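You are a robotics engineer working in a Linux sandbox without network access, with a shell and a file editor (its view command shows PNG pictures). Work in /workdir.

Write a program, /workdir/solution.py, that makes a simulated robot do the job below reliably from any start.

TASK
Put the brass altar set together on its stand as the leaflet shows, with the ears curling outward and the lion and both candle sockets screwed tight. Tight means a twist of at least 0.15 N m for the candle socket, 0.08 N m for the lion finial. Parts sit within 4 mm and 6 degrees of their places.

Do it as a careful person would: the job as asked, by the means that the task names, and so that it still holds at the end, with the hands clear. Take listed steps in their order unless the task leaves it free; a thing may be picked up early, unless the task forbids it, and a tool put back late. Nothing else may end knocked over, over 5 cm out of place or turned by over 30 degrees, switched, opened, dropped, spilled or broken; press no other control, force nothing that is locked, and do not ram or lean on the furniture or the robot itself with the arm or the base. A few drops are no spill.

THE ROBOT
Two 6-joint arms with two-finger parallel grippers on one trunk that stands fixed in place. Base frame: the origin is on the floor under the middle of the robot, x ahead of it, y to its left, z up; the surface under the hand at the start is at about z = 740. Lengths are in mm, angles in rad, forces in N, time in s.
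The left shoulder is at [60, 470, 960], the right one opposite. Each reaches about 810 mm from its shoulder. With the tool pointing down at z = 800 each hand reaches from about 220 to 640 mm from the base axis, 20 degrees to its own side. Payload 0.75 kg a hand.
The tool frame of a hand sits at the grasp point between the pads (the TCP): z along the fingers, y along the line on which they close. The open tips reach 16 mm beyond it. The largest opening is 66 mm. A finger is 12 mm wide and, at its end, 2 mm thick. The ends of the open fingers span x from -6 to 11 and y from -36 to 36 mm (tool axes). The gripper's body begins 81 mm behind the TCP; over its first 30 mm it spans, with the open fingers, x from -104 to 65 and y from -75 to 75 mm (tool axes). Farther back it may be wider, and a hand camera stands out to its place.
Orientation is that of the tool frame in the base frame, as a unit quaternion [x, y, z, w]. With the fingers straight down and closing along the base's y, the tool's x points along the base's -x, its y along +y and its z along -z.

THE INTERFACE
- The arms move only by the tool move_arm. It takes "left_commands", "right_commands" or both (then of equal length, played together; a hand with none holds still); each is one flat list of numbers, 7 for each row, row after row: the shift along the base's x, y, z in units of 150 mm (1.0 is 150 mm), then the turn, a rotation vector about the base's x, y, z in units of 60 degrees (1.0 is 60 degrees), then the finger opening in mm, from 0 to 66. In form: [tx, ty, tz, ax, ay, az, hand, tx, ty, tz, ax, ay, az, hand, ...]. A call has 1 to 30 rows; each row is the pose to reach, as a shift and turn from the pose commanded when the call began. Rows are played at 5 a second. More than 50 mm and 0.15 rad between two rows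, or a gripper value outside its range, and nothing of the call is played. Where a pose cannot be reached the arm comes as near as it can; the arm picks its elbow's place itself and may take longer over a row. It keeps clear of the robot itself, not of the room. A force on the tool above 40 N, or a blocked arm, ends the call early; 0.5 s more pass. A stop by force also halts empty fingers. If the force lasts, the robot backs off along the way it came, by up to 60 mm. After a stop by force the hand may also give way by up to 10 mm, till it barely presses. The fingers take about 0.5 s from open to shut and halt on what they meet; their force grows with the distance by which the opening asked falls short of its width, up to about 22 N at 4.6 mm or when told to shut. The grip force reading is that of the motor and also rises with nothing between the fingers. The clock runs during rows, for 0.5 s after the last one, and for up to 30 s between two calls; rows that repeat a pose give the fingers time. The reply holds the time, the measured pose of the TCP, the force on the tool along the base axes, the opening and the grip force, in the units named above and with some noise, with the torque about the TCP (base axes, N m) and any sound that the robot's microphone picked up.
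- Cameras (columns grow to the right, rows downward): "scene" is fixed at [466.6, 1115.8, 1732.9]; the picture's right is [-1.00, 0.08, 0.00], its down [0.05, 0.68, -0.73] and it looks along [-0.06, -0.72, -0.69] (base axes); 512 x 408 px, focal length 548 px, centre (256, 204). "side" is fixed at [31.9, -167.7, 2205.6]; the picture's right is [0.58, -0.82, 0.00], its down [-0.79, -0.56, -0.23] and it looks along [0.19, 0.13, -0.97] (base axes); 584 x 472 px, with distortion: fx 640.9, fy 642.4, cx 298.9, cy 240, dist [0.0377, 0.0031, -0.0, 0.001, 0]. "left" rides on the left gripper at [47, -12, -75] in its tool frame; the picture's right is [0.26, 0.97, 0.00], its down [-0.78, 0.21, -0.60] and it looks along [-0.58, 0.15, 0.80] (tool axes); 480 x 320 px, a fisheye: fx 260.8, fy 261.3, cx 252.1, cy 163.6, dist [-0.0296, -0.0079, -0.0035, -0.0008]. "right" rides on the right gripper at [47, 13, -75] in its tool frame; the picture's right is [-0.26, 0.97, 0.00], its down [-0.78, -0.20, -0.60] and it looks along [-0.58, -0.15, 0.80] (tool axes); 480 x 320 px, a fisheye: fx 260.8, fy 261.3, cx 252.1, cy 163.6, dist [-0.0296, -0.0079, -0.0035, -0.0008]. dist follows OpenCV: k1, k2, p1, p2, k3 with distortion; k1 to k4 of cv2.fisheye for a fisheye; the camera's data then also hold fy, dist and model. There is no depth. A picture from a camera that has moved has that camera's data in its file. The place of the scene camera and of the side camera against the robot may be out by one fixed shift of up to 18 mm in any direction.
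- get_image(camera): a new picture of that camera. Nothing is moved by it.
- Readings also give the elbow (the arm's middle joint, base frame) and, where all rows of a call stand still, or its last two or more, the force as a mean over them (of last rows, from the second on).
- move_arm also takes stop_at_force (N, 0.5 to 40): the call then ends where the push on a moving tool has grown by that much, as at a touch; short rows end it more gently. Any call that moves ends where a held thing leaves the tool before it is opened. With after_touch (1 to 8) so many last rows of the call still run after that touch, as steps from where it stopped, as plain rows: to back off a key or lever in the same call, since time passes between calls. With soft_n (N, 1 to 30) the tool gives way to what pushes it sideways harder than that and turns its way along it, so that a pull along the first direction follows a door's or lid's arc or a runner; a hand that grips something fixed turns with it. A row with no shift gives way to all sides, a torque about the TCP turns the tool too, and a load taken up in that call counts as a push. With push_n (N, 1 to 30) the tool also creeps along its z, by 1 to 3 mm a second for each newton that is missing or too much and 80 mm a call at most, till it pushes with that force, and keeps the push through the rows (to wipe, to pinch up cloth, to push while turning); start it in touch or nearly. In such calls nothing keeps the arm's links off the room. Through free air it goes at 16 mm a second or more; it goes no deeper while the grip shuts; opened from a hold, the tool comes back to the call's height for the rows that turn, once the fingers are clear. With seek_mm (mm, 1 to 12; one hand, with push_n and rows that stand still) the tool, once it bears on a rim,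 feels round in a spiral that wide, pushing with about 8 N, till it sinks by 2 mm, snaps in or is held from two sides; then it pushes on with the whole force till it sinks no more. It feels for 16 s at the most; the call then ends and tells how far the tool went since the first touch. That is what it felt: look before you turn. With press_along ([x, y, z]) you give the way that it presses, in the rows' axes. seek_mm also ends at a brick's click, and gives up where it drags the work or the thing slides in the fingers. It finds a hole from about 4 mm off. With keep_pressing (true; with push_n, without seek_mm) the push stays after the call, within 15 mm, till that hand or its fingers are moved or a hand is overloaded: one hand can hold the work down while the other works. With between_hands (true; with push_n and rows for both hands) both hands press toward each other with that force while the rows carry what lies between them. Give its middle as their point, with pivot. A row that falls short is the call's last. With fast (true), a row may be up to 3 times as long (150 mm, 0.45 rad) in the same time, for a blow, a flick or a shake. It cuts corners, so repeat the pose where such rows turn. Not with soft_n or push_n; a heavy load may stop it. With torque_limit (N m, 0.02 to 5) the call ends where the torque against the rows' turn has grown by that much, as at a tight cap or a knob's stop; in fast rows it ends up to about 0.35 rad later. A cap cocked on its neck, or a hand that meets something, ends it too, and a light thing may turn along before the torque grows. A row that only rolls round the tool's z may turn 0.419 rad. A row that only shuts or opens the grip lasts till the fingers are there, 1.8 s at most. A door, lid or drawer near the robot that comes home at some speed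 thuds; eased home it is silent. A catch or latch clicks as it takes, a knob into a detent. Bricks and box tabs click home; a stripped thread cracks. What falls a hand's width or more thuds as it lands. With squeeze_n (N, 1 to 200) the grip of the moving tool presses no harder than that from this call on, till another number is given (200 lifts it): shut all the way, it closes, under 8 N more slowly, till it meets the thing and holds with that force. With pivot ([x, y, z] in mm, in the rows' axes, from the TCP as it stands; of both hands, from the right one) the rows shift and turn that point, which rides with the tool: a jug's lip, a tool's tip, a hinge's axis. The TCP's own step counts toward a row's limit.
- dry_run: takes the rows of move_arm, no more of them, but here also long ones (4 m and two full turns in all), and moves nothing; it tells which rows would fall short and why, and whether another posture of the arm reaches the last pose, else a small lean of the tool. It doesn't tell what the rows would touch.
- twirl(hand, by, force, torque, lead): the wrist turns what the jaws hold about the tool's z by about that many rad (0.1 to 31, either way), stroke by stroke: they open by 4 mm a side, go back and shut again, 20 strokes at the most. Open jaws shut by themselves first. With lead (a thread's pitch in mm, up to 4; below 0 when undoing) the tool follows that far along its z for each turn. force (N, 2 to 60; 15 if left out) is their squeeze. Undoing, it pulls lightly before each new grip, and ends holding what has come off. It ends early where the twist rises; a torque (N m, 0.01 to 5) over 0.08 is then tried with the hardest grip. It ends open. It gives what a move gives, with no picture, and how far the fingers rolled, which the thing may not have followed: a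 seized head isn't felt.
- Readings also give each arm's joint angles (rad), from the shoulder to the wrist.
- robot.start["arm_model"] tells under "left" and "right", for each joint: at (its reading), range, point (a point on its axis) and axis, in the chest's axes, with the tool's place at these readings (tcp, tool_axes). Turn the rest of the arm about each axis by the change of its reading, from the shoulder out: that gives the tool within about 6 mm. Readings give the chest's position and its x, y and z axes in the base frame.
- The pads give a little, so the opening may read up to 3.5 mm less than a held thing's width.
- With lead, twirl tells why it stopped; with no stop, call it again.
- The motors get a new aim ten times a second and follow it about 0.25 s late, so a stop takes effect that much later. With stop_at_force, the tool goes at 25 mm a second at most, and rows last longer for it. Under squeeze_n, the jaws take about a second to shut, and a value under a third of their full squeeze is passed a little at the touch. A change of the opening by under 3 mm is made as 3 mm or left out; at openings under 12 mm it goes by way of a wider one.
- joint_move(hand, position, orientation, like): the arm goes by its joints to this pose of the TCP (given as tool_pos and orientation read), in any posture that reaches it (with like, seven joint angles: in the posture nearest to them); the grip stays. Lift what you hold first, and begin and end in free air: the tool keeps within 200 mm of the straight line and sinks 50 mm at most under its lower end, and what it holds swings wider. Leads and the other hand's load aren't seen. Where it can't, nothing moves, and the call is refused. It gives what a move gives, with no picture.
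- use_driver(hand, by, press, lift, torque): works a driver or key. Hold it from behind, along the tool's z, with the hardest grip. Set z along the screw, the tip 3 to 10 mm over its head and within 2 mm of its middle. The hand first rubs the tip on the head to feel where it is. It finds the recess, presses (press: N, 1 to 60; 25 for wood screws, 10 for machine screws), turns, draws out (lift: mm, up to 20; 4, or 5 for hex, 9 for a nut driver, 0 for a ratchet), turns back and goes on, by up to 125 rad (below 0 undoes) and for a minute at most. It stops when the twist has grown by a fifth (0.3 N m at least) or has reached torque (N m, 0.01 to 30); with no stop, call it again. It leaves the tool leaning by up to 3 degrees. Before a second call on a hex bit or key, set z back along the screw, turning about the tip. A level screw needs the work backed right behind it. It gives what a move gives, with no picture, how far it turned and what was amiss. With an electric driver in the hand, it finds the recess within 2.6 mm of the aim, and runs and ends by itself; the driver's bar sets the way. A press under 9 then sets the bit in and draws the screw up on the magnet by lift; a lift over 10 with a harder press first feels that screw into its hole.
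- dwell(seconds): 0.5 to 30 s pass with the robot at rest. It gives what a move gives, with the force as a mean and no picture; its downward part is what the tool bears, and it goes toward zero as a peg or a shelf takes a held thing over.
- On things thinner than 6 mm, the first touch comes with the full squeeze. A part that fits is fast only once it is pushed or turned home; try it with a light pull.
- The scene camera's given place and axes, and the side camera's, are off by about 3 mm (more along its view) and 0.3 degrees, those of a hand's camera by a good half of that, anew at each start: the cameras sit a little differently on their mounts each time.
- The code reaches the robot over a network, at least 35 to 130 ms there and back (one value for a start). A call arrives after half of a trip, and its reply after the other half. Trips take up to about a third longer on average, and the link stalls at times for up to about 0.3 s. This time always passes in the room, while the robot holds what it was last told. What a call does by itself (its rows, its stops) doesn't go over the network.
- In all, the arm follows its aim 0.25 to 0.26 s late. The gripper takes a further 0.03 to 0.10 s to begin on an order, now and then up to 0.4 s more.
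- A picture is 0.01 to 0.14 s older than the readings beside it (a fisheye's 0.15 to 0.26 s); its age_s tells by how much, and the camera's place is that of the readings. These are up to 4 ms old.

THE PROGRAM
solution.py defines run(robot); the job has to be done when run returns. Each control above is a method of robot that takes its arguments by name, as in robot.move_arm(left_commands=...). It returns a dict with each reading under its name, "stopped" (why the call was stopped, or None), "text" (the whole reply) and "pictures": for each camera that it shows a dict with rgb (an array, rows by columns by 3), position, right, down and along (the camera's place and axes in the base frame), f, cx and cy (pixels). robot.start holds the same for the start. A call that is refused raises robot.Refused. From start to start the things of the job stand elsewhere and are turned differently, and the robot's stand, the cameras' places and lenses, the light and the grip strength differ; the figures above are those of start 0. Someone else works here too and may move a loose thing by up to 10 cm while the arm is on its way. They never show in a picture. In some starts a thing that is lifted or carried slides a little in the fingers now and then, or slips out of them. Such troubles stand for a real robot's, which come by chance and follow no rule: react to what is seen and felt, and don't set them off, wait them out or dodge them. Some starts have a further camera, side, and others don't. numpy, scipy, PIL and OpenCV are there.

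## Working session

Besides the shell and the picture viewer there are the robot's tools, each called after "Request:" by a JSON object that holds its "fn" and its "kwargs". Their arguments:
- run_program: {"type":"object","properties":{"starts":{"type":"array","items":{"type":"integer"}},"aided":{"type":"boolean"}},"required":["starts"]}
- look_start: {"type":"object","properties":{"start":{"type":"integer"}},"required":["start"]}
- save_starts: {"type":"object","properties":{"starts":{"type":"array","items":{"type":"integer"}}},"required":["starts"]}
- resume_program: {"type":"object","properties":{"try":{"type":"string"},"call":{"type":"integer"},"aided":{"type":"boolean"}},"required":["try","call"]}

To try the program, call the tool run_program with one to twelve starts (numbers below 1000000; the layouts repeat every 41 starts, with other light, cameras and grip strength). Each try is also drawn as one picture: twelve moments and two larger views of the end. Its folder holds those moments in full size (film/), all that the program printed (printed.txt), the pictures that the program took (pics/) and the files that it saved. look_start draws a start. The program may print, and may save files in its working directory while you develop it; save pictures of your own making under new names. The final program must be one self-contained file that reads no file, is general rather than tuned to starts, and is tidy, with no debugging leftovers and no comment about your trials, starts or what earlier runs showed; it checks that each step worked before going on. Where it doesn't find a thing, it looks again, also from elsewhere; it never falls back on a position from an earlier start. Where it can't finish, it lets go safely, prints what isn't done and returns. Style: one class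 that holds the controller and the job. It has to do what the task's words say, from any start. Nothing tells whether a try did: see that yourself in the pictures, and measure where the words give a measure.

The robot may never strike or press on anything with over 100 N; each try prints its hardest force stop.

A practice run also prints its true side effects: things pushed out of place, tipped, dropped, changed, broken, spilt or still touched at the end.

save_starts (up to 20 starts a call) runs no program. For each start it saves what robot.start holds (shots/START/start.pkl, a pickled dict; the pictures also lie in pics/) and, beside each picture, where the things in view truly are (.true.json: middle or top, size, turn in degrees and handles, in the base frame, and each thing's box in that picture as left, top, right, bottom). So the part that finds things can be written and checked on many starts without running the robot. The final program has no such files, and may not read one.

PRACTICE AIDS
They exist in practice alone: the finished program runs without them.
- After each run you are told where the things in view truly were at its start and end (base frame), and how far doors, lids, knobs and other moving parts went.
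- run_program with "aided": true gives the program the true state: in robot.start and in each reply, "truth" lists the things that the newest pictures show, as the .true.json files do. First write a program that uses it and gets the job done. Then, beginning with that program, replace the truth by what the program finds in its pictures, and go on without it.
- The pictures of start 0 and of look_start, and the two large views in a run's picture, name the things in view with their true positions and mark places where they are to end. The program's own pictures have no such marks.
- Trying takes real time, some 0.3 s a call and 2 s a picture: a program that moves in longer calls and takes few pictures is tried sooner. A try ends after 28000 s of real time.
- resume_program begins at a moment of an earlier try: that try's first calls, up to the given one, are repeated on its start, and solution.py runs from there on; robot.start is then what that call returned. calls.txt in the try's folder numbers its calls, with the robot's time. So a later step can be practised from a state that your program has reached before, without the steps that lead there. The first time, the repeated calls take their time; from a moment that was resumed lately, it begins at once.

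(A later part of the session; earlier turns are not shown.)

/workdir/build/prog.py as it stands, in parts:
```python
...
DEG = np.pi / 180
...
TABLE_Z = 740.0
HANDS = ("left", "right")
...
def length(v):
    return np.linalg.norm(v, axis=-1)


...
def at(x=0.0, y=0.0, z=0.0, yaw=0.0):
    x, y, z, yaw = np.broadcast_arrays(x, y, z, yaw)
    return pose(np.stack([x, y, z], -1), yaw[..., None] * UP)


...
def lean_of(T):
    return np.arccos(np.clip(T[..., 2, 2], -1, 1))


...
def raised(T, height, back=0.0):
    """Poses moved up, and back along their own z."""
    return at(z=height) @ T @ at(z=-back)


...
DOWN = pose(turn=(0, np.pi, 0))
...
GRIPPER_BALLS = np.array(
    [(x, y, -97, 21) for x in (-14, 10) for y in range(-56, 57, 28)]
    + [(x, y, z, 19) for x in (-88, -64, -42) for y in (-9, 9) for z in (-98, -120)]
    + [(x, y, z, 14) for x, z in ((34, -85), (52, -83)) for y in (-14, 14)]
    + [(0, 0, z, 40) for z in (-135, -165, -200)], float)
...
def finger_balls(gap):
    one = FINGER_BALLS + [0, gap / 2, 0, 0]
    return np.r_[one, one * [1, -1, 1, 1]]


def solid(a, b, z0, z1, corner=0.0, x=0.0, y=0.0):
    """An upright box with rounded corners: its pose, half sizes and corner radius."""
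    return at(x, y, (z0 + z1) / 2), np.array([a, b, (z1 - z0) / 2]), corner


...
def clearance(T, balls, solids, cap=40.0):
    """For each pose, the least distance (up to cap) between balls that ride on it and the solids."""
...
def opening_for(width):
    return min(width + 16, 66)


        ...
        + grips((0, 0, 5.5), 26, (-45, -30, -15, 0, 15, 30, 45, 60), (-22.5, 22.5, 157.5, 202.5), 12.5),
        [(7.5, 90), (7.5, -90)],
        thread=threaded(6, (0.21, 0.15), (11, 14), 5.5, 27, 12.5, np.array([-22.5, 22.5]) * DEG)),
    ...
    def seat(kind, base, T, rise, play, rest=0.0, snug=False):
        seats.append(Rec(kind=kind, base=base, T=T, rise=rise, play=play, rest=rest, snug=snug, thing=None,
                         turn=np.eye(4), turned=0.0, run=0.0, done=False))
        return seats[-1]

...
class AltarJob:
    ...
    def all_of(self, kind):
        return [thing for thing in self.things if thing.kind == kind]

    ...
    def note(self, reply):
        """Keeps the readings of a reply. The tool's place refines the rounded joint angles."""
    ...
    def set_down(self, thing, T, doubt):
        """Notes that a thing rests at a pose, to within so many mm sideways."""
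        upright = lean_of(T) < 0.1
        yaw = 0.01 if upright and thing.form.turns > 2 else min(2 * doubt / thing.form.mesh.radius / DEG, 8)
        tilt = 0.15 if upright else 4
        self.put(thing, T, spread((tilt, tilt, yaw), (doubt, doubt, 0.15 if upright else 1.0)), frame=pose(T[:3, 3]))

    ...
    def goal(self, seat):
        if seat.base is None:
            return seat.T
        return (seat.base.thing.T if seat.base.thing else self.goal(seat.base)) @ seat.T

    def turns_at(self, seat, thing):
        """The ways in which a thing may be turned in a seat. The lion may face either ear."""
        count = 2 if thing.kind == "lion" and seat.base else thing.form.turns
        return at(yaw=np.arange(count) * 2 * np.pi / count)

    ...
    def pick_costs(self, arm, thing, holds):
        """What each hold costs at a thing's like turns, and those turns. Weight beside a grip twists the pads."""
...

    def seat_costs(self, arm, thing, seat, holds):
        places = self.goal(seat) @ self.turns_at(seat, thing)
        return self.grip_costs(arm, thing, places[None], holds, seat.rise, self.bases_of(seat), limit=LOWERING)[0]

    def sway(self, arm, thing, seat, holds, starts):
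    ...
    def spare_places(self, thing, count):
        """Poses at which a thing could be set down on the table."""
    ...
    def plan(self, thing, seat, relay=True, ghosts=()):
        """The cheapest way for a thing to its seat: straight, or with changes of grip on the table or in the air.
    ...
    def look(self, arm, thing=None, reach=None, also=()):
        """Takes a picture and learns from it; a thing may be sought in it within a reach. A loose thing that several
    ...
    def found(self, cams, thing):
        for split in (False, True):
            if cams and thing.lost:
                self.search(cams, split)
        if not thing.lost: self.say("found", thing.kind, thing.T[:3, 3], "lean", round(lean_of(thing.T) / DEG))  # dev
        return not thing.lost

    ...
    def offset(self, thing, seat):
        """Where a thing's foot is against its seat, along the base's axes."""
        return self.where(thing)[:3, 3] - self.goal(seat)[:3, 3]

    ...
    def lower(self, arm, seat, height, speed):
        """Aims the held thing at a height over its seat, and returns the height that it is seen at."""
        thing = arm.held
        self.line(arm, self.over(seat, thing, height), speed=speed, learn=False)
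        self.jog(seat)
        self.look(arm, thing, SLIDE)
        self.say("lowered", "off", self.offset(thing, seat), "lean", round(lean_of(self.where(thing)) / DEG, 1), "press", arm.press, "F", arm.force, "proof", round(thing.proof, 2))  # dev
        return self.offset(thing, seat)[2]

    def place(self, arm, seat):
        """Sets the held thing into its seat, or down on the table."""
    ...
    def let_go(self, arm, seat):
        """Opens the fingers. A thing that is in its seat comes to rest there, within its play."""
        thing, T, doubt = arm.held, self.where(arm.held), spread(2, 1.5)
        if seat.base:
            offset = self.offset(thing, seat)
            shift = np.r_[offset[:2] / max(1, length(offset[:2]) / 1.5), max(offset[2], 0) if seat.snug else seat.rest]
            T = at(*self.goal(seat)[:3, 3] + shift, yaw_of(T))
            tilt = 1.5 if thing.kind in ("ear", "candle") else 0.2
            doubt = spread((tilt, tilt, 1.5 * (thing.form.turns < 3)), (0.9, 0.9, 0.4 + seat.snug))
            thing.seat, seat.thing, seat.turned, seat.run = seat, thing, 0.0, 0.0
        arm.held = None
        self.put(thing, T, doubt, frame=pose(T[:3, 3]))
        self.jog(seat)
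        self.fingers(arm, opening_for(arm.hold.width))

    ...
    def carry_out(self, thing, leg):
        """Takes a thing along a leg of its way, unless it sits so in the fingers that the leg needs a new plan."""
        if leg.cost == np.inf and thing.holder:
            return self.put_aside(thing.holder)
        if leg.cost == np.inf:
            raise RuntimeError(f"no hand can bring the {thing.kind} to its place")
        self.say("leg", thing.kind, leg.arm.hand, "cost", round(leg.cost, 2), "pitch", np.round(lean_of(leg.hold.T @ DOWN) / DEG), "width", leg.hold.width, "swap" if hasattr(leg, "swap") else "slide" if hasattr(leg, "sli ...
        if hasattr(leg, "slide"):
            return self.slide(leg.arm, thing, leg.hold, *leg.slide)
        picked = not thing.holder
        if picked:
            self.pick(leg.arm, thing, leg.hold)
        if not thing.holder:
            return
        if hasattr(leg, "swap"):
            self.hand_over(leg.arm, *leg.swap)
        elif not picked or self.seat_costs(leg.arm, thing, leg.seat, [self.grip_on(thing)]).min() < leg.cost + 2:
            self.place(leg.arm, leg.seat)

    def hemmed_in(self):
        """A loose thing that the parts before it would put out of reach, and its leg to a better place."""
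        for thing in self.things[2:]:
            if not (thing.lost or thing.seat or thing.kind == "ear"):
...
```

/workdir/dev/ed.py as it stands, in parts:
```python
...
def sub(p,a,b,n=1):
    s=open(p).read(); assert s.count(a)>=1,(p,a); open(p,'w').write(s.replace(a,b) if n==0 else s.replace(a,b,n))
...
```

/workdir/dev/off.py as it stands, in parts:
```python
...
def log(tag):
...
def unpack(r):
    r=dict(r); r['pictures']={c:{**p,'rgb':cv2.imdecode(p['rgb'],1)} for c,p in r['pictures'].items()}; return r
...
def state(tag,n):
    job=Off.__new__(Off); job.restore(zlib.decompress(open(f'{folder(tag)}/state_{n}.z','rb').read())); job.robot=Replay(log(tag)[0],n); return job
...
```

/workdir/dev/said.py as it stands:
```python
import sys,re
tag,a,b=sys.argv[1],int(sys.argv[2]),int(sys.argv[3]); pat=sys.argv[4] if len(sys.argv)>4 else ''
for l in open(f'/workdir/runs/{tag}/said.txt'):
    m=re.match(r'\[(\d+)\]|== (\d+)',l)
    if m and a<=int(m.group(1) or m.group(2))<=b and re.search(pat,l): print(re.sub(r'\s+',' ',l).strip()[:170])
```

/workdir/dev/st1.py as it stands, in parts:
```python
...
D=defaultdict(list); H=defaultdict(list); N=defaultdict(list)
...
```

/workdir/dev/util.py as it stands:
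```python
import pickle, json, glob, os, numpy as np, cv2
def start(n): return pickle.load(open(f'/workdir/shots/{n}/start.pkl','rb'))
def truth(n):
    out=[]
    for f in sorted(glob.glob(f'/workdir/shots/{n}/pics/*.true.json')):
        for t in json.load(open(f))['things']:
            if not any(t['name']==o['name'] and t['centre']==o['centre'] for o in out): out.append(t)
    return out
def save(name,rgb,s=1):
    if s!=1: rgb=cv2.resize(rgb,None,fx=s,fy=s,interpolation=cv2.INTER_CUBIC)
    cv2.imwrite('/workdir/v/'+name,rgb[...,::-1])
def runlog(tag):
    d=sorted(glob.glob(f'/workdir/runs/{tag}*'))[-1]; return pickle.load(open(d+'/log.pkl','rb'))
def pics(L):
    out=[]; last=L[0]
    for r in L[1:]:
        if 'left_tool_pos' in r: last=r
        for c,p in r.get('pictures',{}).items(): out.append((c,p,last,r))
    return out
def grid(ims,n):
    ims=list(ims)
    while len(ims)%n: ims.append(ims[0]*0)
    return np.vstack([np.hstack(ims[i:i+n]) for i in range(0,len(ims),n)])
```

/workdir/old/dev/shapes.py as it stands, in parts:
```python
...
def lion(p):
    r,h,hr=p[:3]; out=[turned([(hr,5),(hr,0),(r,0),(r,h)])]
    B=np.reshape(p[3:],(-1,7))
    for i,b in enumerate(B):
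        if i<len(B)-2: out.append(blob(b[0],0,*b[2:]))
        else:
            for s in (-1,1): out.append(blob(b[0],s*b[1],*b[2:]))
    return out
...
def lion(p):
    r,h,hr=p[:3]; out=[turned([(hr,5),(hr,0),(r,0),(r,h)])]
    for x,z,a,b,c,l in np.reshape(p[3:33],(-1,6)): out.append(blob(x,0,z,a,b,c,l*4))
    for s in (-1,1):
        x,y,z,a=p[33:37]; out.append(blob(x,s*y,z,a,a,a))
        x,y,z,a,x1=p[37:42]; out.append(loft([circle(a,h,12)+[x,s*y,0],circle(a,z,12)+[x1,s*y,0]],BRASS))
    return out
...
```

```bash
cd /workdir; cat dev/t10.py; cat dev/rest1.py; cat dev/off.py; cat dev/wrap.py; cat build.py; ls runs | tail -30; ls runs/035_start67 | head
```

```text
from off import *
for n in (186,206,228,248,325):
    job=state('035_start73',n); arm=job.arms[0]; th=arm.held; seat=[s for s in job.seats if s.kind=='lion'][0]
    g=job.grip_on(th); print(n,job.seat_costs(arm,th,seat,[g,arm.hold]).round(2).tolist())
    for hold in (g,arm.hold):
        P=job.goal(seat)@job.turns_at(seat,th)@hold.T; below=[e for b in job.bases_of(seat) for e in placed(b.form.solids,b.T)]
        print('   strain',job.strain(arm,P),'fing',clearance(P,finger_balls(opening_for(hold.width)),below),'body',clearance(P,GRIPPER_BALLS,below))
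from off import *
from scipy.spatial import ConvexHull
m=KINDS['lion'].mesh; V=m.V
# basins of the support height over all directions
for com in ((1,0,16),(1,0,19),(1,0,22)):
    dips=np.arange(-40,91,1.0); rolls=np.arange(-180,180,2.0)
    T=pose(turn=np.c_[0*dips,(90+dips)*DEG,0*dips])[:,None]@at(yaw=rolls*DEG)
    up=T[...,2,:3]; H=up@np.array(com)-(up@V.T).min(-1)
    mn=(H==ndimage.minimum_filter(H,(7,7),mode=('nearest','wrap')))
    print(com,[(int(dips[i]),int(rolls[j]),round(H[i,j],1)) for i,j in np.argwhere(mn)])
    if com[2]==19: print(np.c_[rolls,dips[:70][H[:70].argmin(0)],H[:70].min(0)][90::5].round(1).tolist())
L=log('035_start67'); job=state('035_start67',563); lion=job.all_of('lion')[0]; cams=[]
for n in (553,556,563,551,549,547):
    if n not in L[1]: continue
    hand,T,F,th=L[1][n]; cam=read_camera(list(unpack(L[0][n][2])['pictures'].values())[0]); cam.T=T; cam.bodies=list(zip(FINGERS*2,F)); cams.append(cam)
mid=carry(lion.T,V.mean(0)); yaw=np.arctan2(lion.T[1,2],lion.T[0,2]); out=[]
for roll in range(-180,180,15):
    T0=at(*mid[:2],TABLE_Z,yaw)@lying(m,0,roll)
    T,s=best_pose(cams[:3],m,T0,pose(mid),spread((8,8,15),(6,6,3)),job.rng,5,300); up=T[2,:3]
    out.append((round(s,2),round(np.mean([support(c,m,T) for c in cams[:3]]),2),round(np.arcsin(-up[2])/DEG),round(np.arctan2(up[1],-up[0])/DEG),round(carry(T,V)[:,2].min()-740,1)))
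for o in sorted(out)[::-1][:5]: print(o)
import sys; sys.path[:0]=['/workdir/build','/workdir/dev']
from prog import *
from util import save, grid, truth, start
import glob, zlib
exec(open('/workdir/dev/wrap.py').read().split('def run(')[0])
NAMES={'altar stand':'stand','candlestick foot':'foot','brass baluster':'baluster','wax catcher':'catcher','brass sleeve':'sleeve','altar candle':'candle','brass incense burner':'burner','burner ear':'ear','burner lid':'lid','candle socket':'socket','lion finial':'lion'}
def folder(tag): return sorted(glob.glob(f'/workdir/runs/{tag}*'),key=len)[0] if not os.path.isdir(f'/workdir/runs/{tag}') else f'/workdir/runs/{tag}'
def log(tag):
    calls={}; seen={}
    with open(folder(tag)+'/log.pkl','rb') as f:
        while True:
            try: r=pickle.load(f)
            except Exception: break
            if r[0]=='call': calls[r[1]]=r[2:]
            else: seen[r[1]]=r[2:]
    return calls,seen
def unpack(r):
    r=dict(r); r['pictures']={c:{**p,'rgb':cv2.imdecode(p['rgb'],1)} for c,p in r['pictures'].items()}; return r
class Replay:
    Refused=RuntimeError
    def __init__(s,calls,count=0): s.calls=calls; s.count=count; s.start=unpack(calls[min(calls)][2]); s.clock=0
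    def __getattr__(s,name):
        if name in('f','old'): raise AttributeError
        def call(**k):
            s.count+=1; assert s.calls[s.count][0]==name,(s.count,name); return unpack(s.calls[s.count][2])
        return call
class Off(Dev):
    def mark(s,*a): pass
def state(tag,n):
    job=Off.__new__(Off); job.restore(zlib.decompress(open(f'{folder(tag)}/state_{n}.z','rb').read())); job.robot=Replay(log(tag)[0],n); return job
def surveyed(tag):
    job=Off(Replay(log(tag)[0])); return job,job.survey()
def compare(job,tr):
    st=job.things[0]; ts=[t for t in tr if t['name']=='altar stand'][0]
    d=np.array(ts['centre'])[:2]-st.T[:2,3]; out=f'shift {d.round(1)} dyaw {wrap(ts["yaw"]-yaw_of(st.T)/DEG,180):.2f} '
    for t in job.things[1:]:
        if t.lost: out+=f' {t.kind}:LOST'; continue
        c=[x for x in tr if NAMES[x['name']]==t.kind]
        if not c: continue
        V=t.form.mesh.V; mid=carry(job.where(t),(V.min(0)+V.max(0))/2)
        e=min((np.array(x['centre'])[:2]-mid[:2]-d for x in c),key=length)
        out+=f' {t.kind[:3]}:{length(e):.1f}'
    return out
def overlay(p,bodies,s=2,colors=None):
    cam=read_camera(p); im=cv2.resize(np.array(p['rgb']),None,fx=s,fy=s,interpolation=cv2.INTER_CUBIC)
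    e=visible_edges(cam,bodies,range(len(bodies)),2.5)
    if e is not None:
        for (u,v),b in zip(e.uv,e.body):
            cv2.circle(im,(int((u+.5)*s*4),int((v+.5)*s*4)),2 if s<3 else 4,(0,255,0) if bodies[b][0] in FINGERS[:0] or any(bodies[b][0] is f for f in FINGERS) else (255,0,255),-1,shift=2)
    return im
def shot(L,n,s=2,before=False,plain=False):
    calls,seen=L; p=list(unpack(calls[n][2])['pictures'].values())[0]
    if plain or n not in seen: im=cv2.resize(np.array(p['rgb']),None,fx=s,fy=s,interpolation=cv2.INTER_CUBIC)
    else:
        hand,T,F,th=seen[n]
        im=overlay(p,list(zip(FINGERS*2,F))+[(KINDS[k].mesh,b if before else a) for k,b,a,fit,held in th if b is not None or not before],s)
    cv2.putText(im,str(n),(5,18),0,.6,(255,255,0),2); return im
def topview(job,s=4):
    h=(job.room<1).sum(2)*8; im=np.zeros(h.shape+(3,),np.uint8); im[...,1]=np.clip(job.bare,0,60)*1.5+30*(job.bare>0); im[...,0]=np.clip(h*0.7+60*(h>0),0,255)
    im=cv2.resize(im,None,fx=s,fy=s,interpolation=cv2.INTER_NEAREST)
    for t in job.things:
        if t.lost: continue
        P=carry(job.where(t),t.form.mesh.V); uv=((P[:,:2]-GRID[0,0])/8+.5)[:,::-1]*s
        cv2.polylines(im,[cv2.convexHull(uv.astype(np.int32))],True,(255,255,0),1)
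    return np.ascontiguousarray(im[::-1,::-1])
PAL=np.array([(0,0,0),(255,220,0),(120,60,20),(255,0,0),(255,170,140),(60,60,60),(0,160,160),(0,0,255)])
def classes(cam): return np.clip(np.tensordot(cam.stuff/255,PAL,(0,0)),0,255).astype(np.uint8)
import re
def notes(r): return [l[:220] for l in r['text'].split('\n') if not re.match(r'(left|right)(_| joints allow)|clock|chest',l)]
def qof(r,h): return np.array(r[h+'_joint angles'])[JOINTS]*SENSE[h]
import pickle, time, os, sys, traceback, copy
np.set_printoptions(precision=2, suppress=True, linewidth=200)
RESUME, SAID, BEGUN, WALL, DROPS, NOSCREW = None, sys.stdout, time.time(), 7000, (), False


def pack(reply):
    r = dict(reply)
    r['pictures'] = {c: {**p, 'rgb': cv2.imencode('.png', np.asarray(p['rgb']))[1]} for c, p in reply.get('pictures', {}).items()}
    return r


class Logged:
    def __init__(s, robot):
        s.robot, s.start, s.Refused, s.count, s.wall = robot, robot.start, robot.Refused, 0, 0.0
        s.f = open('log.pkl', 'wb'); s.truth = {}; s.clock = 0; s.old = {}
        s.put('start', {}, robot.start)

    def put(s, name, k, r):
        pickle.dump(('call', s.count, name, k, pack(r)), s.f); s.f.flush()
        s.clock = r.get('clock', s.clock)
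        if r.get('truth'): s.truth = r['truth']

    def __getattr__(s, name):
        def call(**k):
            t = time.time(); s.count += 1
            if s.count in s.old:
                assert s.old[s.count][0] == name, (s.count, name)
                r = dict(s.old[s.count][2]); r['pictures'] = {c: {**p, 'rgb': cv2.imdecode(p['rgb'], 1)} for c, p in r['pictures'].items()}
                s.put(name, k, r)
                return r
            r = getattr(s.robot, name)(**k); s.wall += time.time() - t
            s.put(name, k, r)
            return r
        return call


class Dev(AltarJob):
    def state(s):
        d = {k: v for k, v in vars(s).items() if k not in ('robot',)}
        forms = [t.form for t in s.things]
        for t in s.things: t.form = None
        b = pickle.dumps(d)
        for t, f in zip(s.things, forms): t.form = f
        return b

    def restore(s, b):
        vars(s).update(pickle.loads(b))
        for t in s.things: t.form = KINDS[t.kind]
        s.stand, s.rack = s.things[:2]
        for a in s.arms: vars(a).setdefault('misses', 0); vars(a).setdefault('first_gap', a.gap)
        for seat, new in zip(s.seats, seats_on(s.stand)):
            for k, v in vars(new).items(): vars(seat).setdefault(k, v)
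            seat.T = new.T

    def mark(s, tag, *more):
        import zlib
        print(f'== {s.robot.count} t={s.robot.clock:.0f} cpu={time.process_time():.0f} {tag}', file=SAID, flush=True)
        if time.time() - BEGUN > WALL and tag != 'end': raise TimeoutError
        open(f'state_{s.robot.count}.z', 'wb').write(zlib.compress(s.state(), 1))

    def say(s, *a):
        if s.robot.count + 1 in getattr(s.robot, 'old', ()): return
        print(f'[{s.robot.count}]', *a, file=SAID, flush=True)

    def screw(s, seat):
        if NOSCREW: seat.done = True
        else: super().screw(seat)

    def travel(s, arm, q, opening=None):
        t, dropped = arm.held, vars(s).setdefault('dropped', set())
        if t and t.kind in DROPS and t.kind not in dropped and arm.hold.width != 52:
            dropped.add(t.kind)
            far = np.random.default_rng(s.robot.count).choice([0, 0, 30, 50, 80])
            stops = np.array([arm.q, *s.route(arm, q, 0)[1]])
            way = np.concatenate([np.linspace(a, b, 60) for a, b in zip(stops, stops[1:])])
            k = np.argmax(length(s.tool(arm, way)[:, :3, 3] - s.tool(arm)[:3, 3]) >= far)
            if far and k: s.swing(arm, [way[k // 2], way[k]], 24.0)
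            s.say('DROP', t.kind, far, s.where(t)[:3, 3], 'lean', round(lean_of(s.where(t)) / DEG))
            s.fingers(arm, min(arm.gap + 10, 66))
            s.robot.dwell(seconds=0.5)
            s.fingers(arm, 0)
            s.say('STILL HELD', arm.gap)
            raise RuntimeError('still held')
        super().travel(arm, q, opening)

    def picture(s, arm):
        cam = super().picture(arm); cam.call = s.robot.count
        return cam

    def absorb(s, cam, *a, **k):
        before = [(None if t.lost else inverse(s.pose_camera(cam).T) @ s.where(t)) for t in s.things]
        out = super().absorb(cam, *a, **k)
        if hasattr(s.robot, 'f'):
            pickle.dump(('seen', getattr(cam, 'call', 0), cam.arm.hand, cam.T, [T for _, T in cam.bodies[:4]],
                         [(t.kind, b, inverse(cam.T) @ s.where(t), t.fit, t.holder is not None) for t, b in zip(s.things, before) if not t.lost]), s.robot.f)
        return out


def run(robot):
    global SAID, BEGUN
    t0, SAID = time.time(), open('said.txt', 'w')
    BEGUN = t0
    robot = Logged(robot)
    if RESUME:
        import zlib
        job = Dev.__new__(Dev); job.robot = robot; robot.count = RESUME[1]
        if len(RESUME) > 2:
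            with open(f'/workdir/runs/{RESUME[2]}/log.pkl', 'rb') as f:
                while RESUME[3] not in robot.old:
                    r = pickle.load(f)
                    if r[0] == 'call': robot.old[r[1]] = r[2:]
        job.restore(zlib.decompress(open(f'/workdir/runs/{RESUME[0]}/state_{RESUME[1]}.z', 'rb').read()))
    else:
        job = Dev(robot)
    try:
        job.work()
    except Exception:
        print(traceback.format_exc()[-500:])
    job.mark('end')
    print(f'wall {time.time() - t0:.0f} in calls {robot.wall:.0f}')
"""build.py [final]: concatenates src into build/prog.py and solution.py (with the dev wrapper unless 'final')."""
import glob, re, sys, os
parts=[re.sub(r'^from [a-z]_\w+ import \*\n','',open(f).read(),flags=re.M).strip('\n') for f in sorted(glob.glob('/workdir/src/[a-z]_*.py'))]
text=parts[0]
for p in parts[1:]:
    text+=('\n\n' if p.startswith('    ') else '\n\n\n')+p
text+='\n'
os.makedirs('/workdir/build',exist_ok=True)
open('/workdir/build/prog.py','w').write(text)
if 'final' in sys.argv:
    text=''.join(l for l in text.splitlines(True) if not l.rstrip().endswith('# dev'))
    open('/workdir/solution.py','w').write(text)
else:
    extra=open('/workdir/dev/wrap.py').read()
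    for a in sys.argv[1:]: extra+='\n'+(open(a).read() if os.path.exists(a) else a)+'\n'
    open('/workdir/solution.py','w').write(text+'\n\n'+extra)
print(len(text.splitlines()),'lines')
032_start50
032_start51
032_start53
032_start55
032_start57
032_start58
032_start59
032_start60
032_start78
033_start116
033_start132
033_start50
033_start71
033_start81
033_start83
033_start91
033_start97
034_start132
035_start63
035_start64
035_start65
035_start66
035_start67
035_start68
035_start69
035_start70
035_start72
035_start73
035_start74
035_start76
calls.txt
film
film.png
log.pkl
pics
printed.txt
said.txt
solution.py
state_1043.z
state_1052.z
```

```bash
cd /workdir/dev; export OMP_NUM_THREADS=1; python said.py 035_start73 170 260 | head -70; python t10.py; sed -n 1,238p ../src/a_geom.py | grep -n "def \|^[A-Z_]* = " 
```

```text
[172] hover [-1.04 1.32 3.22] lean 97.4
[174] lowered off [ 2. 0.21 -1.35] lean 97.5 press 0.0 F [-1.32 0.61 2.96] proof 0.59
[177] left off [ 0.32 -0.2 -0.86 -2.06 -1.25 0.92] proof 0.61
== 177 t=391 cpu=60 lion
[177] leg lion left cost 1.5 pitch 50.0 width 27.6
[180] near lion 0.57 0.73 moved [-0.12 -0.03 -0.21 0.06 0.44 -0.32]
[182] at 0.3 0.57 off [-0.22 -0.47 0.15 -1.86 -0.1 -0.09]
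[184] gap 28.1 of 27.6 moved [0.2 0.24 0.18]
[186] held 0.37 in hand [-0.03 -0.65 0.87 0.17 -0.63 1.15] gap 28.1
== 186 t=408 cpu=62 lion
[186] leg lion left cost 4.53 pitch 50.0 width 27.6 relay
[192] hover [-1.31 0.64 3.46] lean 97.2
[194] lowered off [-0.99 0.62 -0.84] lean 97.1 press 0.0 F [-6.92 -1.22 4.26] proof 0.27
[197] left off [-1.09 0.06 0.35 0.57 -0.54 0.63] proof 0.57
== 197 t=429 cpu=67 lion
[197] leg lion left cost 1.53 pitch 50.0 width 27.6
[199] near lion 0.56 0.81 moved [ 0.08 0.06 -0.05 -0.03 -0.06 -0.04]
[201] at 0.36 0.6 off [ 0.01 0.44 -0.49 -1.45 -1.37 -0.47]
[204] gap 28.1 of 27.6 moved [-0.4 0.18 0.09]
[206] held 0.41 in hand [ 0.66 -0.81 0.04 0.19 -0.68 1.85] gap 28.1
== 206 t=440 cpu=68 lion
[206] leg lion left cost 4.36 pitch 51.0 width 27.6 relay
[214] hover [-0.22 0.71 3.43] lean 97.8
[216] lowered off [-0.01 0.21 -0.72] lean 96.9 press 0.0 F [-4.55 1.84 4.52] proof 0.33
[219] left off [-1.32 0.07 -0.82 -0.07 -0.31 -0.06] proof 0.63
== 219 t=471 cpu=74 lion
[219] leg lion left cost 1.5 pitch 50.0 width 27.6
[221] near lion 0.62 0.79 moved [ 0.04 -0.01 0.19 -0.16 -0.12 -0.03]
[223] at 0.38 0.54 off [-0.72 0.18 0.23 -1.79 0.71 -1.01]
[226] gap 27.9 of 27.6 moved [-0.07 -1.16 -1.06]
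[228] held 0.39 in hand [ 0.2 2.52 2.74 -0.23 -0.5 2.58] gap 27.9
== 228 t=483 cpu=75 lion
[228] leg lion left cost 4.59 pitch 50.0 width 27.6 relay
[234] hover [-0.23 1.31 3.65] lean 97.4
[236] lowered off [ 0.8 1.09 -0.32] lean 97.5 press 0.0 F [-5.28 1.17 4.33] proof 0.32
[239] left off [-1.05 -0.19 0.47 0.57 -0.61 -1.75] proof 0.72
== 239 t=502 cpu=80 lion
[239] leg lion left cost 1.56 pitch 60.0 width 27.6
[241] near lion 0.62 0.83 moved [ 0.13 -0.31 -0.34 0.05 -0.19 -0.69]
[243] at 0.43 0.53 off [ 0.31 0.13 -0.15 -1.22 0.52 -0.45]
[246] gap 27.9 of 27.6 moved [-0.23 -0.17 -0.44]
[248] held 0.47 in hand [ 0.17 -0.36 0.13 0.25 -0.27 1.5 ] gap 27.9
== 248 t=514 cpu=81 lion
[248] leg lion left cost 4.35 pitch 60.0 width 27.6 relay
[254] hover [0.3 0.4 4.62] lean 97.2
[256] lowered off [ 0.33 0.95 -0.21] lean 97.2 press 0.0 F [-7.06 1.63 3.81] proof 0.38
[259] left off [-0.55 -0.39 -0.87 0.6 -0.58 -1.04] proof 0.61
== 259 t=533 cpu=86 lion
[259] leg lion left cost 1.52 pitch 50.0 width 27.6
186 [[inf, inf], [0.76, inf]]
   strain [0.25  inf] fing [-0.32 -0.32] body [40. 40.]
   strain [0.24  inf] fing [1.09 1.09] body [40. 40.]
206 [[inf, inf], [0.76, inf]]
   strain [0.25  inf] fing [-1.07 -1.07] body [40. 40.]
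   strain [0.24  inf] fing [1.09 1.09] body [40. 40.]
228 [[inf, inf], [0.76, inf]]
   strain [0.25  inf] fing [-2.49 -2.49] body [40. 40.]
   strain [0.24  inf] fing [1.09 1.09] body [40. 40.]
248 [[inf, inf], [0.66, inf]]
   strain [0.33  inf] fing [-0.15 -0.15] body [40. 40.]
   strain [0.32  inf] fing [1.48 1.48] body [40. 40.]
325 [[inf, inf], [0.66, inf]]
   strain [0.34  inf] fing [-0.65 -0.65] body [40. 40.]
   strain [0.33  inf] fing [1.48 1.48] body [40. 40.]
18:DEG = np.pi / 180
19:UP = np.array([0.0, 0.0, 1.0])
20:TABLE_Z = 740.0
21:HANDS = ("left", "right")
26:def length(v):
30:def unit(v):
34:def cross(a, b):
39:def pose(shift=(0, 0, 0), turn=(0, 0, 0)):
48:def at(x=0.0, y=0.0, z=0.0, yaw=0.0):
53:def nudge(twist):
57:def twist_of(T):
62:def inverse(T):
70:def carry(T, points):
76:def about(frame, move):
81:def between(A, B, share):
88:def adjoint(T):
96:def lean_of(T):
100:def yaw_of(T):
104:def wrap(angle, period=2 * np.pi):
108:def ramp(value, least, easy):
114:def raised(T, height, back=0.0):
119:def spread(turn, shift):
124:def project(cam, X):
138:def loft(rings, stuff, place=np.eye(4), capped=True):
146:def circle(r, z, n=36):
151:def oblong(a, b, z, corner=None):
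159:def turned(profile, stuff=BRASS, n=36, place=np.eye(4), capped=True):
163:def boxy(rings, stuff=BRASS, place=np.eye(4), capped=True):
167:def blob(centre, radii, lean=0.0):
172:def mesh(pieces):
193:def first_hit(bodies, dirs):
220:def edge_points(m, T, step):
```

```bash
cd /workdir/dev; export OMP_NUM_THREADS=1; python said.py 035_start67 200 330 | head -90
```

```text
[200] left off [ 0.27 -1.56 -0.14 0.49 -0.09 0.26] proof -0.1
[200] lost lion [528.85 440.89 756.17]
== 200 t=429 cpu=66 lion
[206] found lion [545.79 436.95 755.57] lean 97
== 206 t=441 cpu=67 lion
[206] leg lion left cost 1.71 pitch 60.0 width 27.6
[208] near lion 0.63 0.77 moved [-0.69 0.85 1.94 -0.65 -0.34 -0.46]
[210] at 0.36 0.51 off [ 0.03 0.11 -0.46 2.27 0.25 -1.37]
[212] gap 27.9 of 27.6 moved [-0.55 -0.1 0.26]
[214] held 0.39 in hand [-0.1 0.01 1.26 0.53 0.54 0.05] gap 27.9
[222] view 0.34 0.23 238.0 cos -0.03 changed [ 0.13 0.14 -0.73]
[224] hover [0.3 0.67 2.27] lean 0.2
[226] hover [ 0.02 -1.54 3.33] lean 0.1
[228] hover [-0.09 0.07 2.25] lean 0.3
[230] lowered off [ 0.47 -2.18 8.46] lean 0.5 press 0.0 F [-2.04 1.74 6.21] proof 0.35
[237] view 0.34 0.16 263.0 cos 0.4 changed [ 0.96 -0.11 -0.6 ]
[239] hover [ 0.47 -0.44 1.66] lean 0.3
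[241] hover [-0.36 -1.97 4.03] lean 0.7
[243] hover [ 0.2 -0.61 3.53] lean 0.1
[245] lowered off [ 0.48 -2.72 8.37] lean 0.9 press 0.0 F [-1.86 1.1 4.87] proof 0.31
[251] hover [ 0.18 -1.15 3.4 ] lean 0.1
[253] hover [ 0.27 -1.49 3.46] lean 0.1
[255] hover [ 0.35 -1.48 3.56] lean 0.3
[257] hover [-0.17 -0.76 2.88] lean 0.2
[259] hover [-0.04 -1.02 2.45] lean 0.3
[261] hover [ 0.4 -1.12 3.19] lean 0.3
[263] lowered off [ 1.58 -1.88 9.02] lean 0.7 press 0.0 F [-2.95 2.19 6.79] proof 0.35
[268] hover [ 0.08 -1.85 2.51] lean 0.4
[270] hover [ 0.41 -0.21 2.07] lean 0.2
[272] lowered off [ 2.37 -2.28 9.19] lean 0.7 press 0.0 F [-1.42 1.14 5.7 ] proof 0.35
[273] SETBACK the lion doesn't go in
== 274 t=550 cpu=83 lion
[277] load 0.21 moved [ 1.06 1.5 -1.56]
[277] leg lion left cost 2.58 pitch 62.0 width 27.6
[284] view 0.35 0.13 235.0 cos 0.27 changed [ 0.59 0.04 -0.65]
[286] hover [ 0.2 -0.18 2.62] lean 0.8
[288] lowered off [-0.35 -3.1 6.88] lean 1.8 press 0.0 F [-1.02 1.52 3.54] proof 0.13
[292] left off [-0.49 -0.22 -0.32 -1.55 0.74 6.35] proof -0.05
[295] checked lion -0.02 [-0.25 -2.45 6.34] 0.1
[297] checked lion -0.09 [ 0.01 -2.43 6.14] 0.1
[297] lost lion [418.2 148.66 901.23]
== 297 t=604 cpu=92 lion
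```

```bash
cd /workdir/dev; export OMP_NUM_THREADS=1; cat ed.py; cat st1.py; python st1.py 030 032 033 035 2>&1 | tail -30; python said.py 035_start67 297 600 | head -40
```

```text
A,B,C,D,E,F,G=['/workdir/src/'+f for f in 'a_geom.py b_see.py c_arm.py d_parts.py e_job.py f_plan.py g_work.py'.split()]
def sub(p,a,b,n=1):
    s=open(p).read(); assert s.count(a)>=1,(p,a); open(p,'w').write(s.replace(a,b) if n==0 else s.replace(a,b,n))
def swap(p,first,until,new):
    """Replaces the text from first up to (not including) until."""
    s=open(p).read(); i=s.index(first); j=len(s) if until is None else s.index(until,i+1); open(p,'w').write(s[:i]+new+s[j:])
import re,glob,sys,numpy as np
from collections import defaultdict
np.set_printoptions(precision=1,suppress=True,linewidth=200)
D=defaultdict(list); H=defaultdict(list); N=defaultdict(list)
vec=lambda s:np.array(s.split(),float)
for f in sorted(sum([glob.glob(f'/workdir/runs/{p}*/said.txt') for p in sys.argv[1:]],[])):
    kind=None; relay=False; lows=[]; hov=0
    for l in open(f):
        m=re.match(r'\[(\d+)\] leg (\w+) ',l)
        if m: kind,relay,lows,hov=m[2],('relay' in l or 'swap' in l or 'slide' in l),[],0
        if relay: continue
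        hov+=' hover ' in l
        m=re.match(r'\[(\d+)\] lowered off \[(.*?)\] lean (\S+) press \S+ F \[(.*?)\] proof (\S+)',l)
        if m: lows.append((vec(m[2]),float(m[3]),vec(m[4])[2],float(m[5]),int(m[1])))
        m=re.match(r'\[(\d+)\] left off \[(.*?)\] proof (\S+)',l)
        if m and lows: D[kind].append((f.split('/')[3],lows,vec(m[2]),float(m[3]))); H[kind].append(hov); N[kind].append(len(lows))
for k,v in D.items():
    lat=np.array([np.hypot(*e[1][-1][0][:2]) for e in v]); z=np.array([e[1][-1][0][2] for e in v])
    print(k,len(v),'lat',np.percentile(lat,[50,90,97,100]),'z',np.percentile(z,[0,10,50,90,100]),'hovers %.1f lowers %.2f'%(np.mean(H[k]),np.mean(N[k])),'bad',[(e[0],e[1][-1][4],round(e[3],2)) for e in v if e[3]<0.15])
for k in ('lion','socket'):
    print(k)
    for e in D[k]:
        if len(e[1])>1 or np.hypot(*e[1][-1][0][:2])>1.6 or e[3]<0.15: print('  ',e[0],' | '.join(f'{x[0]} F{x[2]:.0f}' for x in e[1]),'->',e[2][3:],e[3])
burner 31 lat [0.9 1.4 1.5 1.9] z [0.4 0.6 1.  1.6 1.8] hovers 1.7 lowers 1.00 bad []
ear 62 lat [ 0.8  1.7  3.8 12.1] z [-4.6 -1.3 -0.4  0.7  1.9] hovers 2.4 lowers 2.15 bad [('030_start54', 100, 0.06)]
lid 31 lat [1.1 1.5 1.9 2. ] z [-1.2 -0.8 -0.4  0.3  1.7] hovers 1.8 lowers 1.00 bad []
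lion 31 lat [0.7 1.3 1.7 3.1] z [5.1 5.3 6.  6.7 6.9] hovers 3.2 lowers 1.19 bad [('035_start67', 288, -0.05)]
foot 57 lat [1.4 1.9 2.2 2.4] z [0.1 0.8 1.1 1.6 2.8] hovers 2.2 lowers 1.00 bad []
baluster 56 lat [0.6 1.  1.1 1.5] z [-0.1  0.2  0.7  1.4  1.9] hovers 2.0 lowers 2.00 bad []
catcher 56 lat [1.  1.6 1.7 2. ] z [-0.8 -0.3 -0.   0.4  0.7] hovers 1.9 lowers 2.02 bad []
sleeve 56 lat [1.1 1.7 2.2 2.6] z [-0.1 -0.   0.2  0.6  1.1] hovers 2.0 lowers 2.00 bad []
socket 56 lat [0.4 0.9 1.1 1.9] z [3.6 3.9 4.1 4.5 4.7] hovers 2.6 lowers 1.02 bad []
candle 56 lat [0.7 1.2 1.7 3. ] z [0.  0.2 0.6 1.4 2.2] hovers 1.4 lowers 5.27 bad []
lion
   030_start48 [-0.  -2.3  8. ] F4 | [-1.4 -1.7  7.7] F4 | [ 0.1 -0.6  5.8] F3 -> [0.1 1.1 5.8] 0.57
   030_start61 [-0.8  1.6  7.9] F-2 | [-0.7  1.4  7.1] F0 | [-1.1 -0.2  5.3] F1 -> [-0.1  0.8  6. ] 0.55
   033_start71 [-0.1 -0.8  7.1] F3 | [ 0.4 -0.7  6. ] F2 -> [0.1 0.3 6.2] 0.54
   033_start81 [ 0.8 -1.9  8.4] F5 | [ 0.2 -0.4  6.2] F4 -> [0.3 0.2 6.2] 0.55
   035_start67 [-0.3 -3.1  6.9] F4 -> [-1.6  0.7  6.3] -0.05
socket
   033_start50 [1.6 1.1 3.9] F4 -> [ 0.3 -1.7  3.8] 0.86
   033_start81 [ 3.4 -0.1 10.3] F7 | [0.5 0.7 4.3] F5 -> [-0.4  0.2  3.7] 0.93
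[297] checked lion -0.09 [ 0.01 -2.43 6.14] 0.1
[297] lost lion [418.2 148.66 901.23]
== 297 t=604 cpu=92 lion
[364] SETBACK the lion isn't to be seen
== 364 t=775 cpu=123 lion
[432] SETBACK the lion isn't to be seen
== 432 t=956 cpu=153 lion
[500] SETBACK the lion isn't to be seen
== 500 t=1126 cpu=178 lion
[551] found lion [579.87 138.59 754.75] lean 89
== 551 t=1245 cpu=197 lion
[551] leg lion left cost 6.35 pitch 122.0 width 52 relay
[553] near lion 0.33 0.37 moved [ 1.41 -3.15 0.61 -0.48 0.47 -0.54]
[556] at 0.19 0.38 off [-0.13 -0.93 0.3 0.04 0.84 -0.8 ]
[559] gap 17.4 of 52 moved [-0.94 -0.62 -0.2 ]
[559] SETBACK the fingers missed the lion
== 561 t=1268 cpu=201 lion
[561] leg lion left cost 6.5 pitch 124.0 width 52 relay
[563] near lion 0.09 0.23 moved [-0.04 -2.47 0.08 -0.33 -0.03 0. ]
[563] lost lion [580.06 139.24 754.38]
[563] SETBACK the lion is no longer where it was
== 563 t=1273 cpu=205 lion
```

```bash
cd /workdir/dev; export OMP_NUM_THREADS=1; python said.py 030_start54 85 125 | head -30
python - <<'E'
from ed import *
sub(G,'''        """Aims the held thing at a height over its seat, and returns the height that it is seen at."""''',
'''        """Aims the held thing at a height over its seat, and returns the height that it is seen at. Beside its seat
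        it counts as not having entered."""''')
sub(G,'''        return self.offset(thing, seat)[2]

    def place(''','''        offset = self.offset(thing, seat)
        return offset[2] if length(offset[:2]) < (2.2 if seat.rest else 6) else max(offset[2], seat.rise)

    def place(''')
sub(F,'''    def seat_costs(self, arm, thing, seat, holds):
        places = self.goal(seat) @ self.turns_at(seat, thing)
''','''    def seat_costs(self, arm, thing, seat, holds):
        """What each hold costs at each turn in a seat. A grip that is made may use the room that a thread leaves."""
        places = raised(self.goal(seat), 0.6 * seat.rest * (thing.holder is arm)) @ self.turns_at(seat, thing)
''')
sub(G,'''            self.place(leg.arm, leg.seat)

    def hemmed_in''','''            self.place(leg.arm, leg.seat)
        else:
            self.shunned.append((thing, leg.arm, leg.hold))

    def hemmed_in''')
E
cd ..; python build.py "WALL=20000"; cd dev; python t10.py
```

```text
[92] view 0.43 0.4 227.0 cos 0.3 changed [ 0.13 -1.06 0.2 ]
[94] hover [ 0.04 -0.14 2.19] lean 0.2
[96] lowered off [0.43 0.99 7.37] lean 0.9 press 0.0 F [-1.31 -1.56 0.94] proof 0.48
[100] lowered off [ 0.86 1.43 -0.29] lean 0.7 press 0.0 F [ 0.5 -0.26 7.23] proof 0.43
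[103] left off [ 0.59 0.22 -0.84 -1.07 1.18 -0.04] proof 0.06
[105] checked ear 0.82 [ 1.08 0.71 -0.18] 1.9
== 105 t=235 cpu=61 ear
[105] leg ear right cost 6.04 pitch 45.0 width 7.5
[107] near ear 0.79 0.71 moved [-0.1 -0.02 -0.37 1.25 -0.25 0.09]
[109] at 0.57 off [-2.14 0.01 -1.37 1.13 -0.66 -0.87]
[111] gap 7.2 of 7.5 moved [ 0.12 0.07 -0.2 ]
[113] held 0.57 in hand [ 0.07 -0.15 -0.21 1.38 0.53 0.45] gap 7.2
[120] travel spare -10.0
[123] view 0.76 0.62 194.0 cos -0.03 changed [-0.12 -0.91 0.07]
[125] hover [-0.61 -1.06 -1.14] lean 0.3
2258 lines
186 [[0.3, inf], [0.24, inf]]
   strain [0.25  inf] fing [-0.32 -0.32] body [40. 40.]
   strain [0.24  inf] fing [1.09 1.09] body [40. 40.]
206 [[0.36, inf], [0.24, inf]]
   strain [0.25  inf] fing [-1.07 -1.07] body [40. 40.]
   strain [0.24  inf] fing [1.09 1.09] body [40. 40.]
228 [[0.69, inf], [0.24, inf]]
   strain [0.25  inf] fing [-2.49 -2.49] body [40. 40.]
   strain [0.24  inf] fing [1.09 1.09] body [40. 40.]
248 [[0.37, inf], [0.32, inf]]
   strain [0.33  inf] fing [-0.15 -0.15] body [40. 40.]
   strain [0.32  inf] fing [1.48 1.48] body [40. 40.]
325 [[0.42, inf], [0.32, inf]]
   strain [0.34  inf] fing [-0.65 -0.65] body [40. 40.]
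   strain [0.33  inf] fing [1.48 1.48] body [40. 40.]
```

```bash
cd /workdir/dev; export OMP_NUM_THREADS=1; python sh.py 035_start67 547,549,551,553,556,563 s=1 c=3 2>&1 | tail -3; cat sh.py
```

```text
    else: ns.append(int(a))
                    ~~~^^^
ValueError: invalid literal for int() with base 10: '547,549,551,553,556,563'
from off import *
L=log(sys.argv[1]); args=sys.argv[2:]; s=1; cols=4; kw={}
ns=[]
for a in args:
    if a.startswith('s='): s=float(a[2:])
    elif a.startswith('c='): cols=int(a[2:])
    elif a in('plain','before'): kw[a]=True
    elif '-' in a: lo,hi=map(int,a.split('-')); ns+=[n for n in L[0] if lo<=n<=hi and L[0][n][0]=='get_image']
    else: ns.append(int(a))
save('a.png',grid([shot(L,n,s,**kw) for n in ns],cols))
```

```bash
cd /workdir/dev; export OMP_NUM_THREADS=1; cat >> st1.py <<'E'
for e in D['ear']:
    if np.hypot(*e[1][-1][0][:2])>3: print('ear',e[0],e[1][-1][4],' | '.join(f'{x[0]} p{x[3]}' for x in e[1]),'->',e[2][3:],e[3])
E
python st1.py 030 032 033 035 | tail -4; python sh.py 035_start67 547 549 551 553 556 563 s=1 c=3
```

```text
ear 030_start75 144 [ 0.3  1.  15.3] p0.53 | [ 0.5  2.  15.4] p0.46 | [-0.7  3.  10.6] p0.6 | [-0.7  4.1 -1.5] p0.56 -> [-0.4 -0.5 -0.2] 0.47
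ear 033_start71 158 [-0.9  0.5  7.5] p0.48 | [ 0.1 12.1  1.9] p0.71 -> [-1.3  0.3 -0.1] 0.37
ear 033_start81 184 [ 0.5  0.1 10.2] p0.64 | [ 3.  -0.2  0.9] p0.71 -> [0.3 1.3 0.1] 0.87
ear 035_start70 120 [ 0.9 -0.3 10.9] p0.29 | [-0.8  3.7 -4.6] p0.49 -> [-0.8 -0.2 -0.2] 0.4
```

View /workdir/v/a.png

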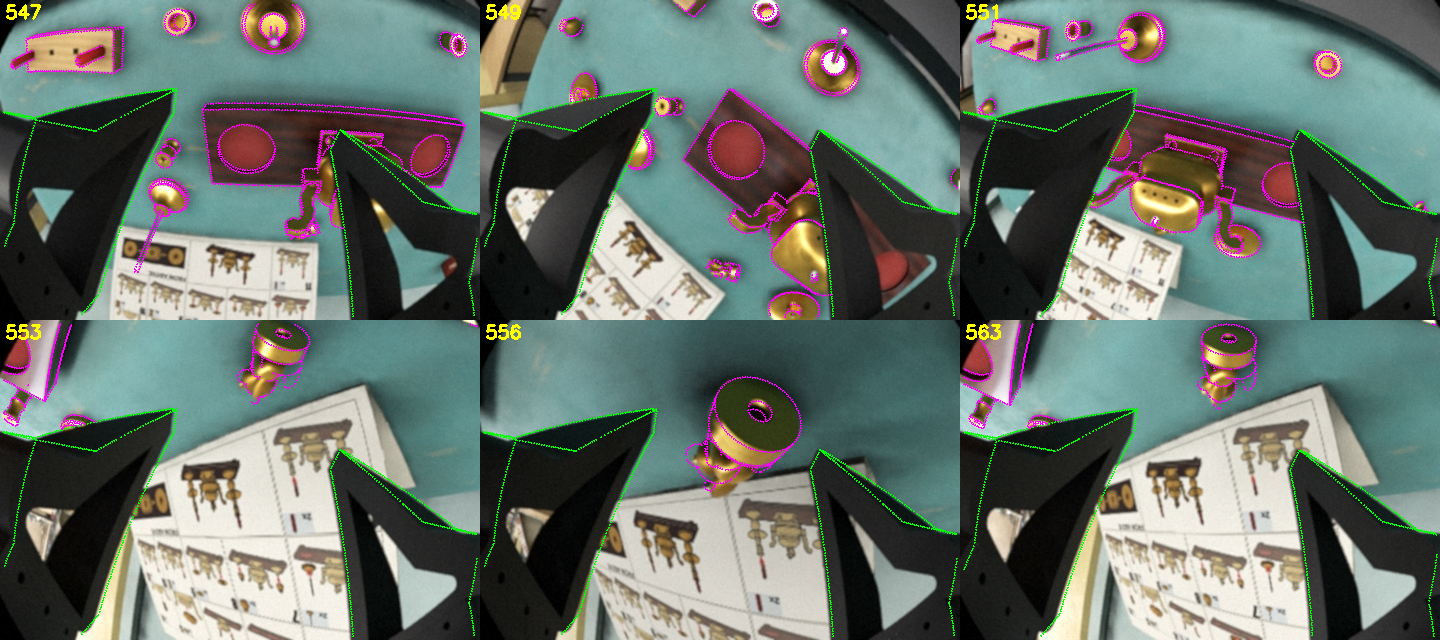

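```bash
cd /workdir/dev; export OMP_NUM_THREADS=1; python - <<'E'
from ed import *
sub(G,'''        """Aims the held thing at a height over its seat, and returns the height that it is seen at. Beside its seat
        it counts as not having entered."""''','''        """Aims the held thing at a height over its seat, and returns the height that it is seen at. A threaded one
        that is seen beside its stud counts as not having entered."""''')
sub(G,'''        return offset[2] if length(offset[:2]) < (2.2 if seat.rest else 6) else max(offset[2], seat.rise)
''','''        return seat.rise if seat.rest and length(offset[:2]) > 2.2 else offset[2]
''')
sub(D,"[(7.5, 90), (7.5, -90)],","[(7.5, 90), (7.5, -90), (-7, 0), (-5, 180)],")
E
cd ..; python build.py "WALL=20000"; cd dev
cat > t11.py <<'E'
from off import *
import time
tag='035_start67'; L=log(tag); job=state(tag,297); lion=job.all_of('lion')[0]
# replay the pictures of the first seek
def cams_of(lo,hi):
    out=[]
    for n in range(lo,hi+1):
        if L[0][n][0]!='get_image':
            job.note(unpack(L[0][n][2])); continue
        job.robot.count=n-1
        arm=job.arms[HANDS.index(L[0][n][1]['camera'])]
        out.append(job.look(arm))
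    return out
job.say=lambda *a: None
cams=[]
for lo,hi in ((298,310),(311,330),(331,345),(346,364)):
    cams+=cams_of(lo,hi); t=time.time(); ok=job.found(cams,lion)
    print(hi,len(cams),ok,round(time.time()-t,1))
    if ok: break
up=lion.T[2,:3]; print(lion.T[:3,3],'dip',np.arcsin(-up[2])/DEG,'roll',np.arctan2(up[1],-up[0])/DEG)
seat=[s for s in job.seats if s.kind=='lion'][0]
for arm in job.arms:
    c=job.pick_costs(arm,lion,lion.form.holds)[0].min(1); print(arm.hand,np.sort(c)[:5])
leg=job.plan(lion,seat); print(leg.cost,vars(leg).keys())
if leg.cost<99: print(leg.arm.hand,leg.hold.width,lean_of(leg.hold.T@DOWN)/DEG, leg.seat.base is None)
E
python t11.py
```

```text
2258 lines
310 5 True 2.2
[580.76 139.01 753.71] dip -5.93712702481037 roll 1.1627954913392997
left [inf inf inf inf inf]
right [inf inf inf inf inf]
inf dict_keys(['cost', 'arm', 'hold', 'seat'])
```

```bash
cd /workdir/dev; export OMP_NUM_THREADS=1; cat > t12.py <<'E'
from off import *
tag='035_start67'; job=state(tag,297); lion=job.all_of('lion')[0]; job.say=lambda *a: None
seat=[s for s in job.seats if s.kind=='lion'][0]; form=lion.form
for k in (0,2,3):
    P=at(0,0,TABLE_Z)@form.rests[k]@np.array([h.T for h in form.holds])
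    f=np.array([clearance(p,finger_balls(opening_for(h.width)),[solid(2000,2000,0,TABLE_Z)]) for p,h in zip(P,form.holds)])
    g=clearance(P,GRIPPER_BALLS,[solid(2000,2000,0,TABLE_Z)])
    ok=(f>0)&(g>3); print(k,ok.sum(),[(round(lean_of(form.holds[i].T@DOWN)/DEG),form.holds[i].width,round(f[i],1),round(g[i])) for i in np.flatnonzero(ok)][:12])
    places=job.spare_places(lion,25); out=[]
    for T in places:
        T=at(*T[:2,3],TABLE_Z,job.rng.uniform(0,6.28))@form.rests[k]; job.set_down(lion,T,2.0)
        out.append(min((job.pick_costs(arm,lion,form.holds)[0].min(1)+[h.cost for h in form.holds]).min() for arm in job.arms))
    print(np.sort(out).round(1))
E
python t12.py
```

```text
0 16 [(30, 26, np.float64(0.8), 37), (30, 26, np.float64(0.8), 37), (30, 26, np.float64(0.8), 37), (30, 26, np.float64(0.8), 37), (15, 26, np.float64(1.2), 40), (15, 26, np.float64(1.2), 40), (15, 26, np.float64(1.2), 40), (15, 26, np.float64(1.2), 40), (0, 26, np.float64(1.8), 40), (0, 26, np.float64(1.8), 40), (0, 26, np.float64(1.8), 40), (0, 26, np.float64(1.8), 40)]
[0.2 0.2 0.3 0.3 0.3 0.3 0.3 0.3 0.3 0.3 0.4 1.  1.2 1.5 2.1 2.4 inf inf inf inf inf inf inf inf inf]
2 36 [(135, 27.6, np.float64(3.0), 24), (135, 27.6, np.float64(8.7), 27), (135, 27.6, np.float64(3.0), 24), (110, 27.6, np.float64(3.1), 40), (110, 27.6, np.float64(8.9), 40), (110, 27.6, np.float64(3.1), 40), (90, 27.6, np.float64(2.9), 40), (90, 27.6, np.float64(8.6), 40), (90, 27.6, np.float64(2.9), 40), (75, 27.6, np.float64(1.8), 40), (75, 27.6, np.float64(7.5), 40), (75, 27.6, np.float64(1.8), 40)]
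[0.7 0.8 0.9 1.  1.  1.  1.  1.  1.1 1.2 1.2 1.2 1.2 1.2 1.3 1.6 1.6 2.1 2.2 2.2 3.4 inf inf inf inf]
3 4 [(45, 26, np.float64(1.4), 22), (45, 26, np.float64(1.4), 22), (60, 26, np.float64(1.6), 40), (60, 26, np.float64(1.6), 40)]
[0.9 0.9 0.9 1.  1.  1.  1.  1.  1.1 1.1 1.1 1.2 1.2 1.2 1.3 1.4 2.8 6.2 inf inf inf inf inf inf inf]
```

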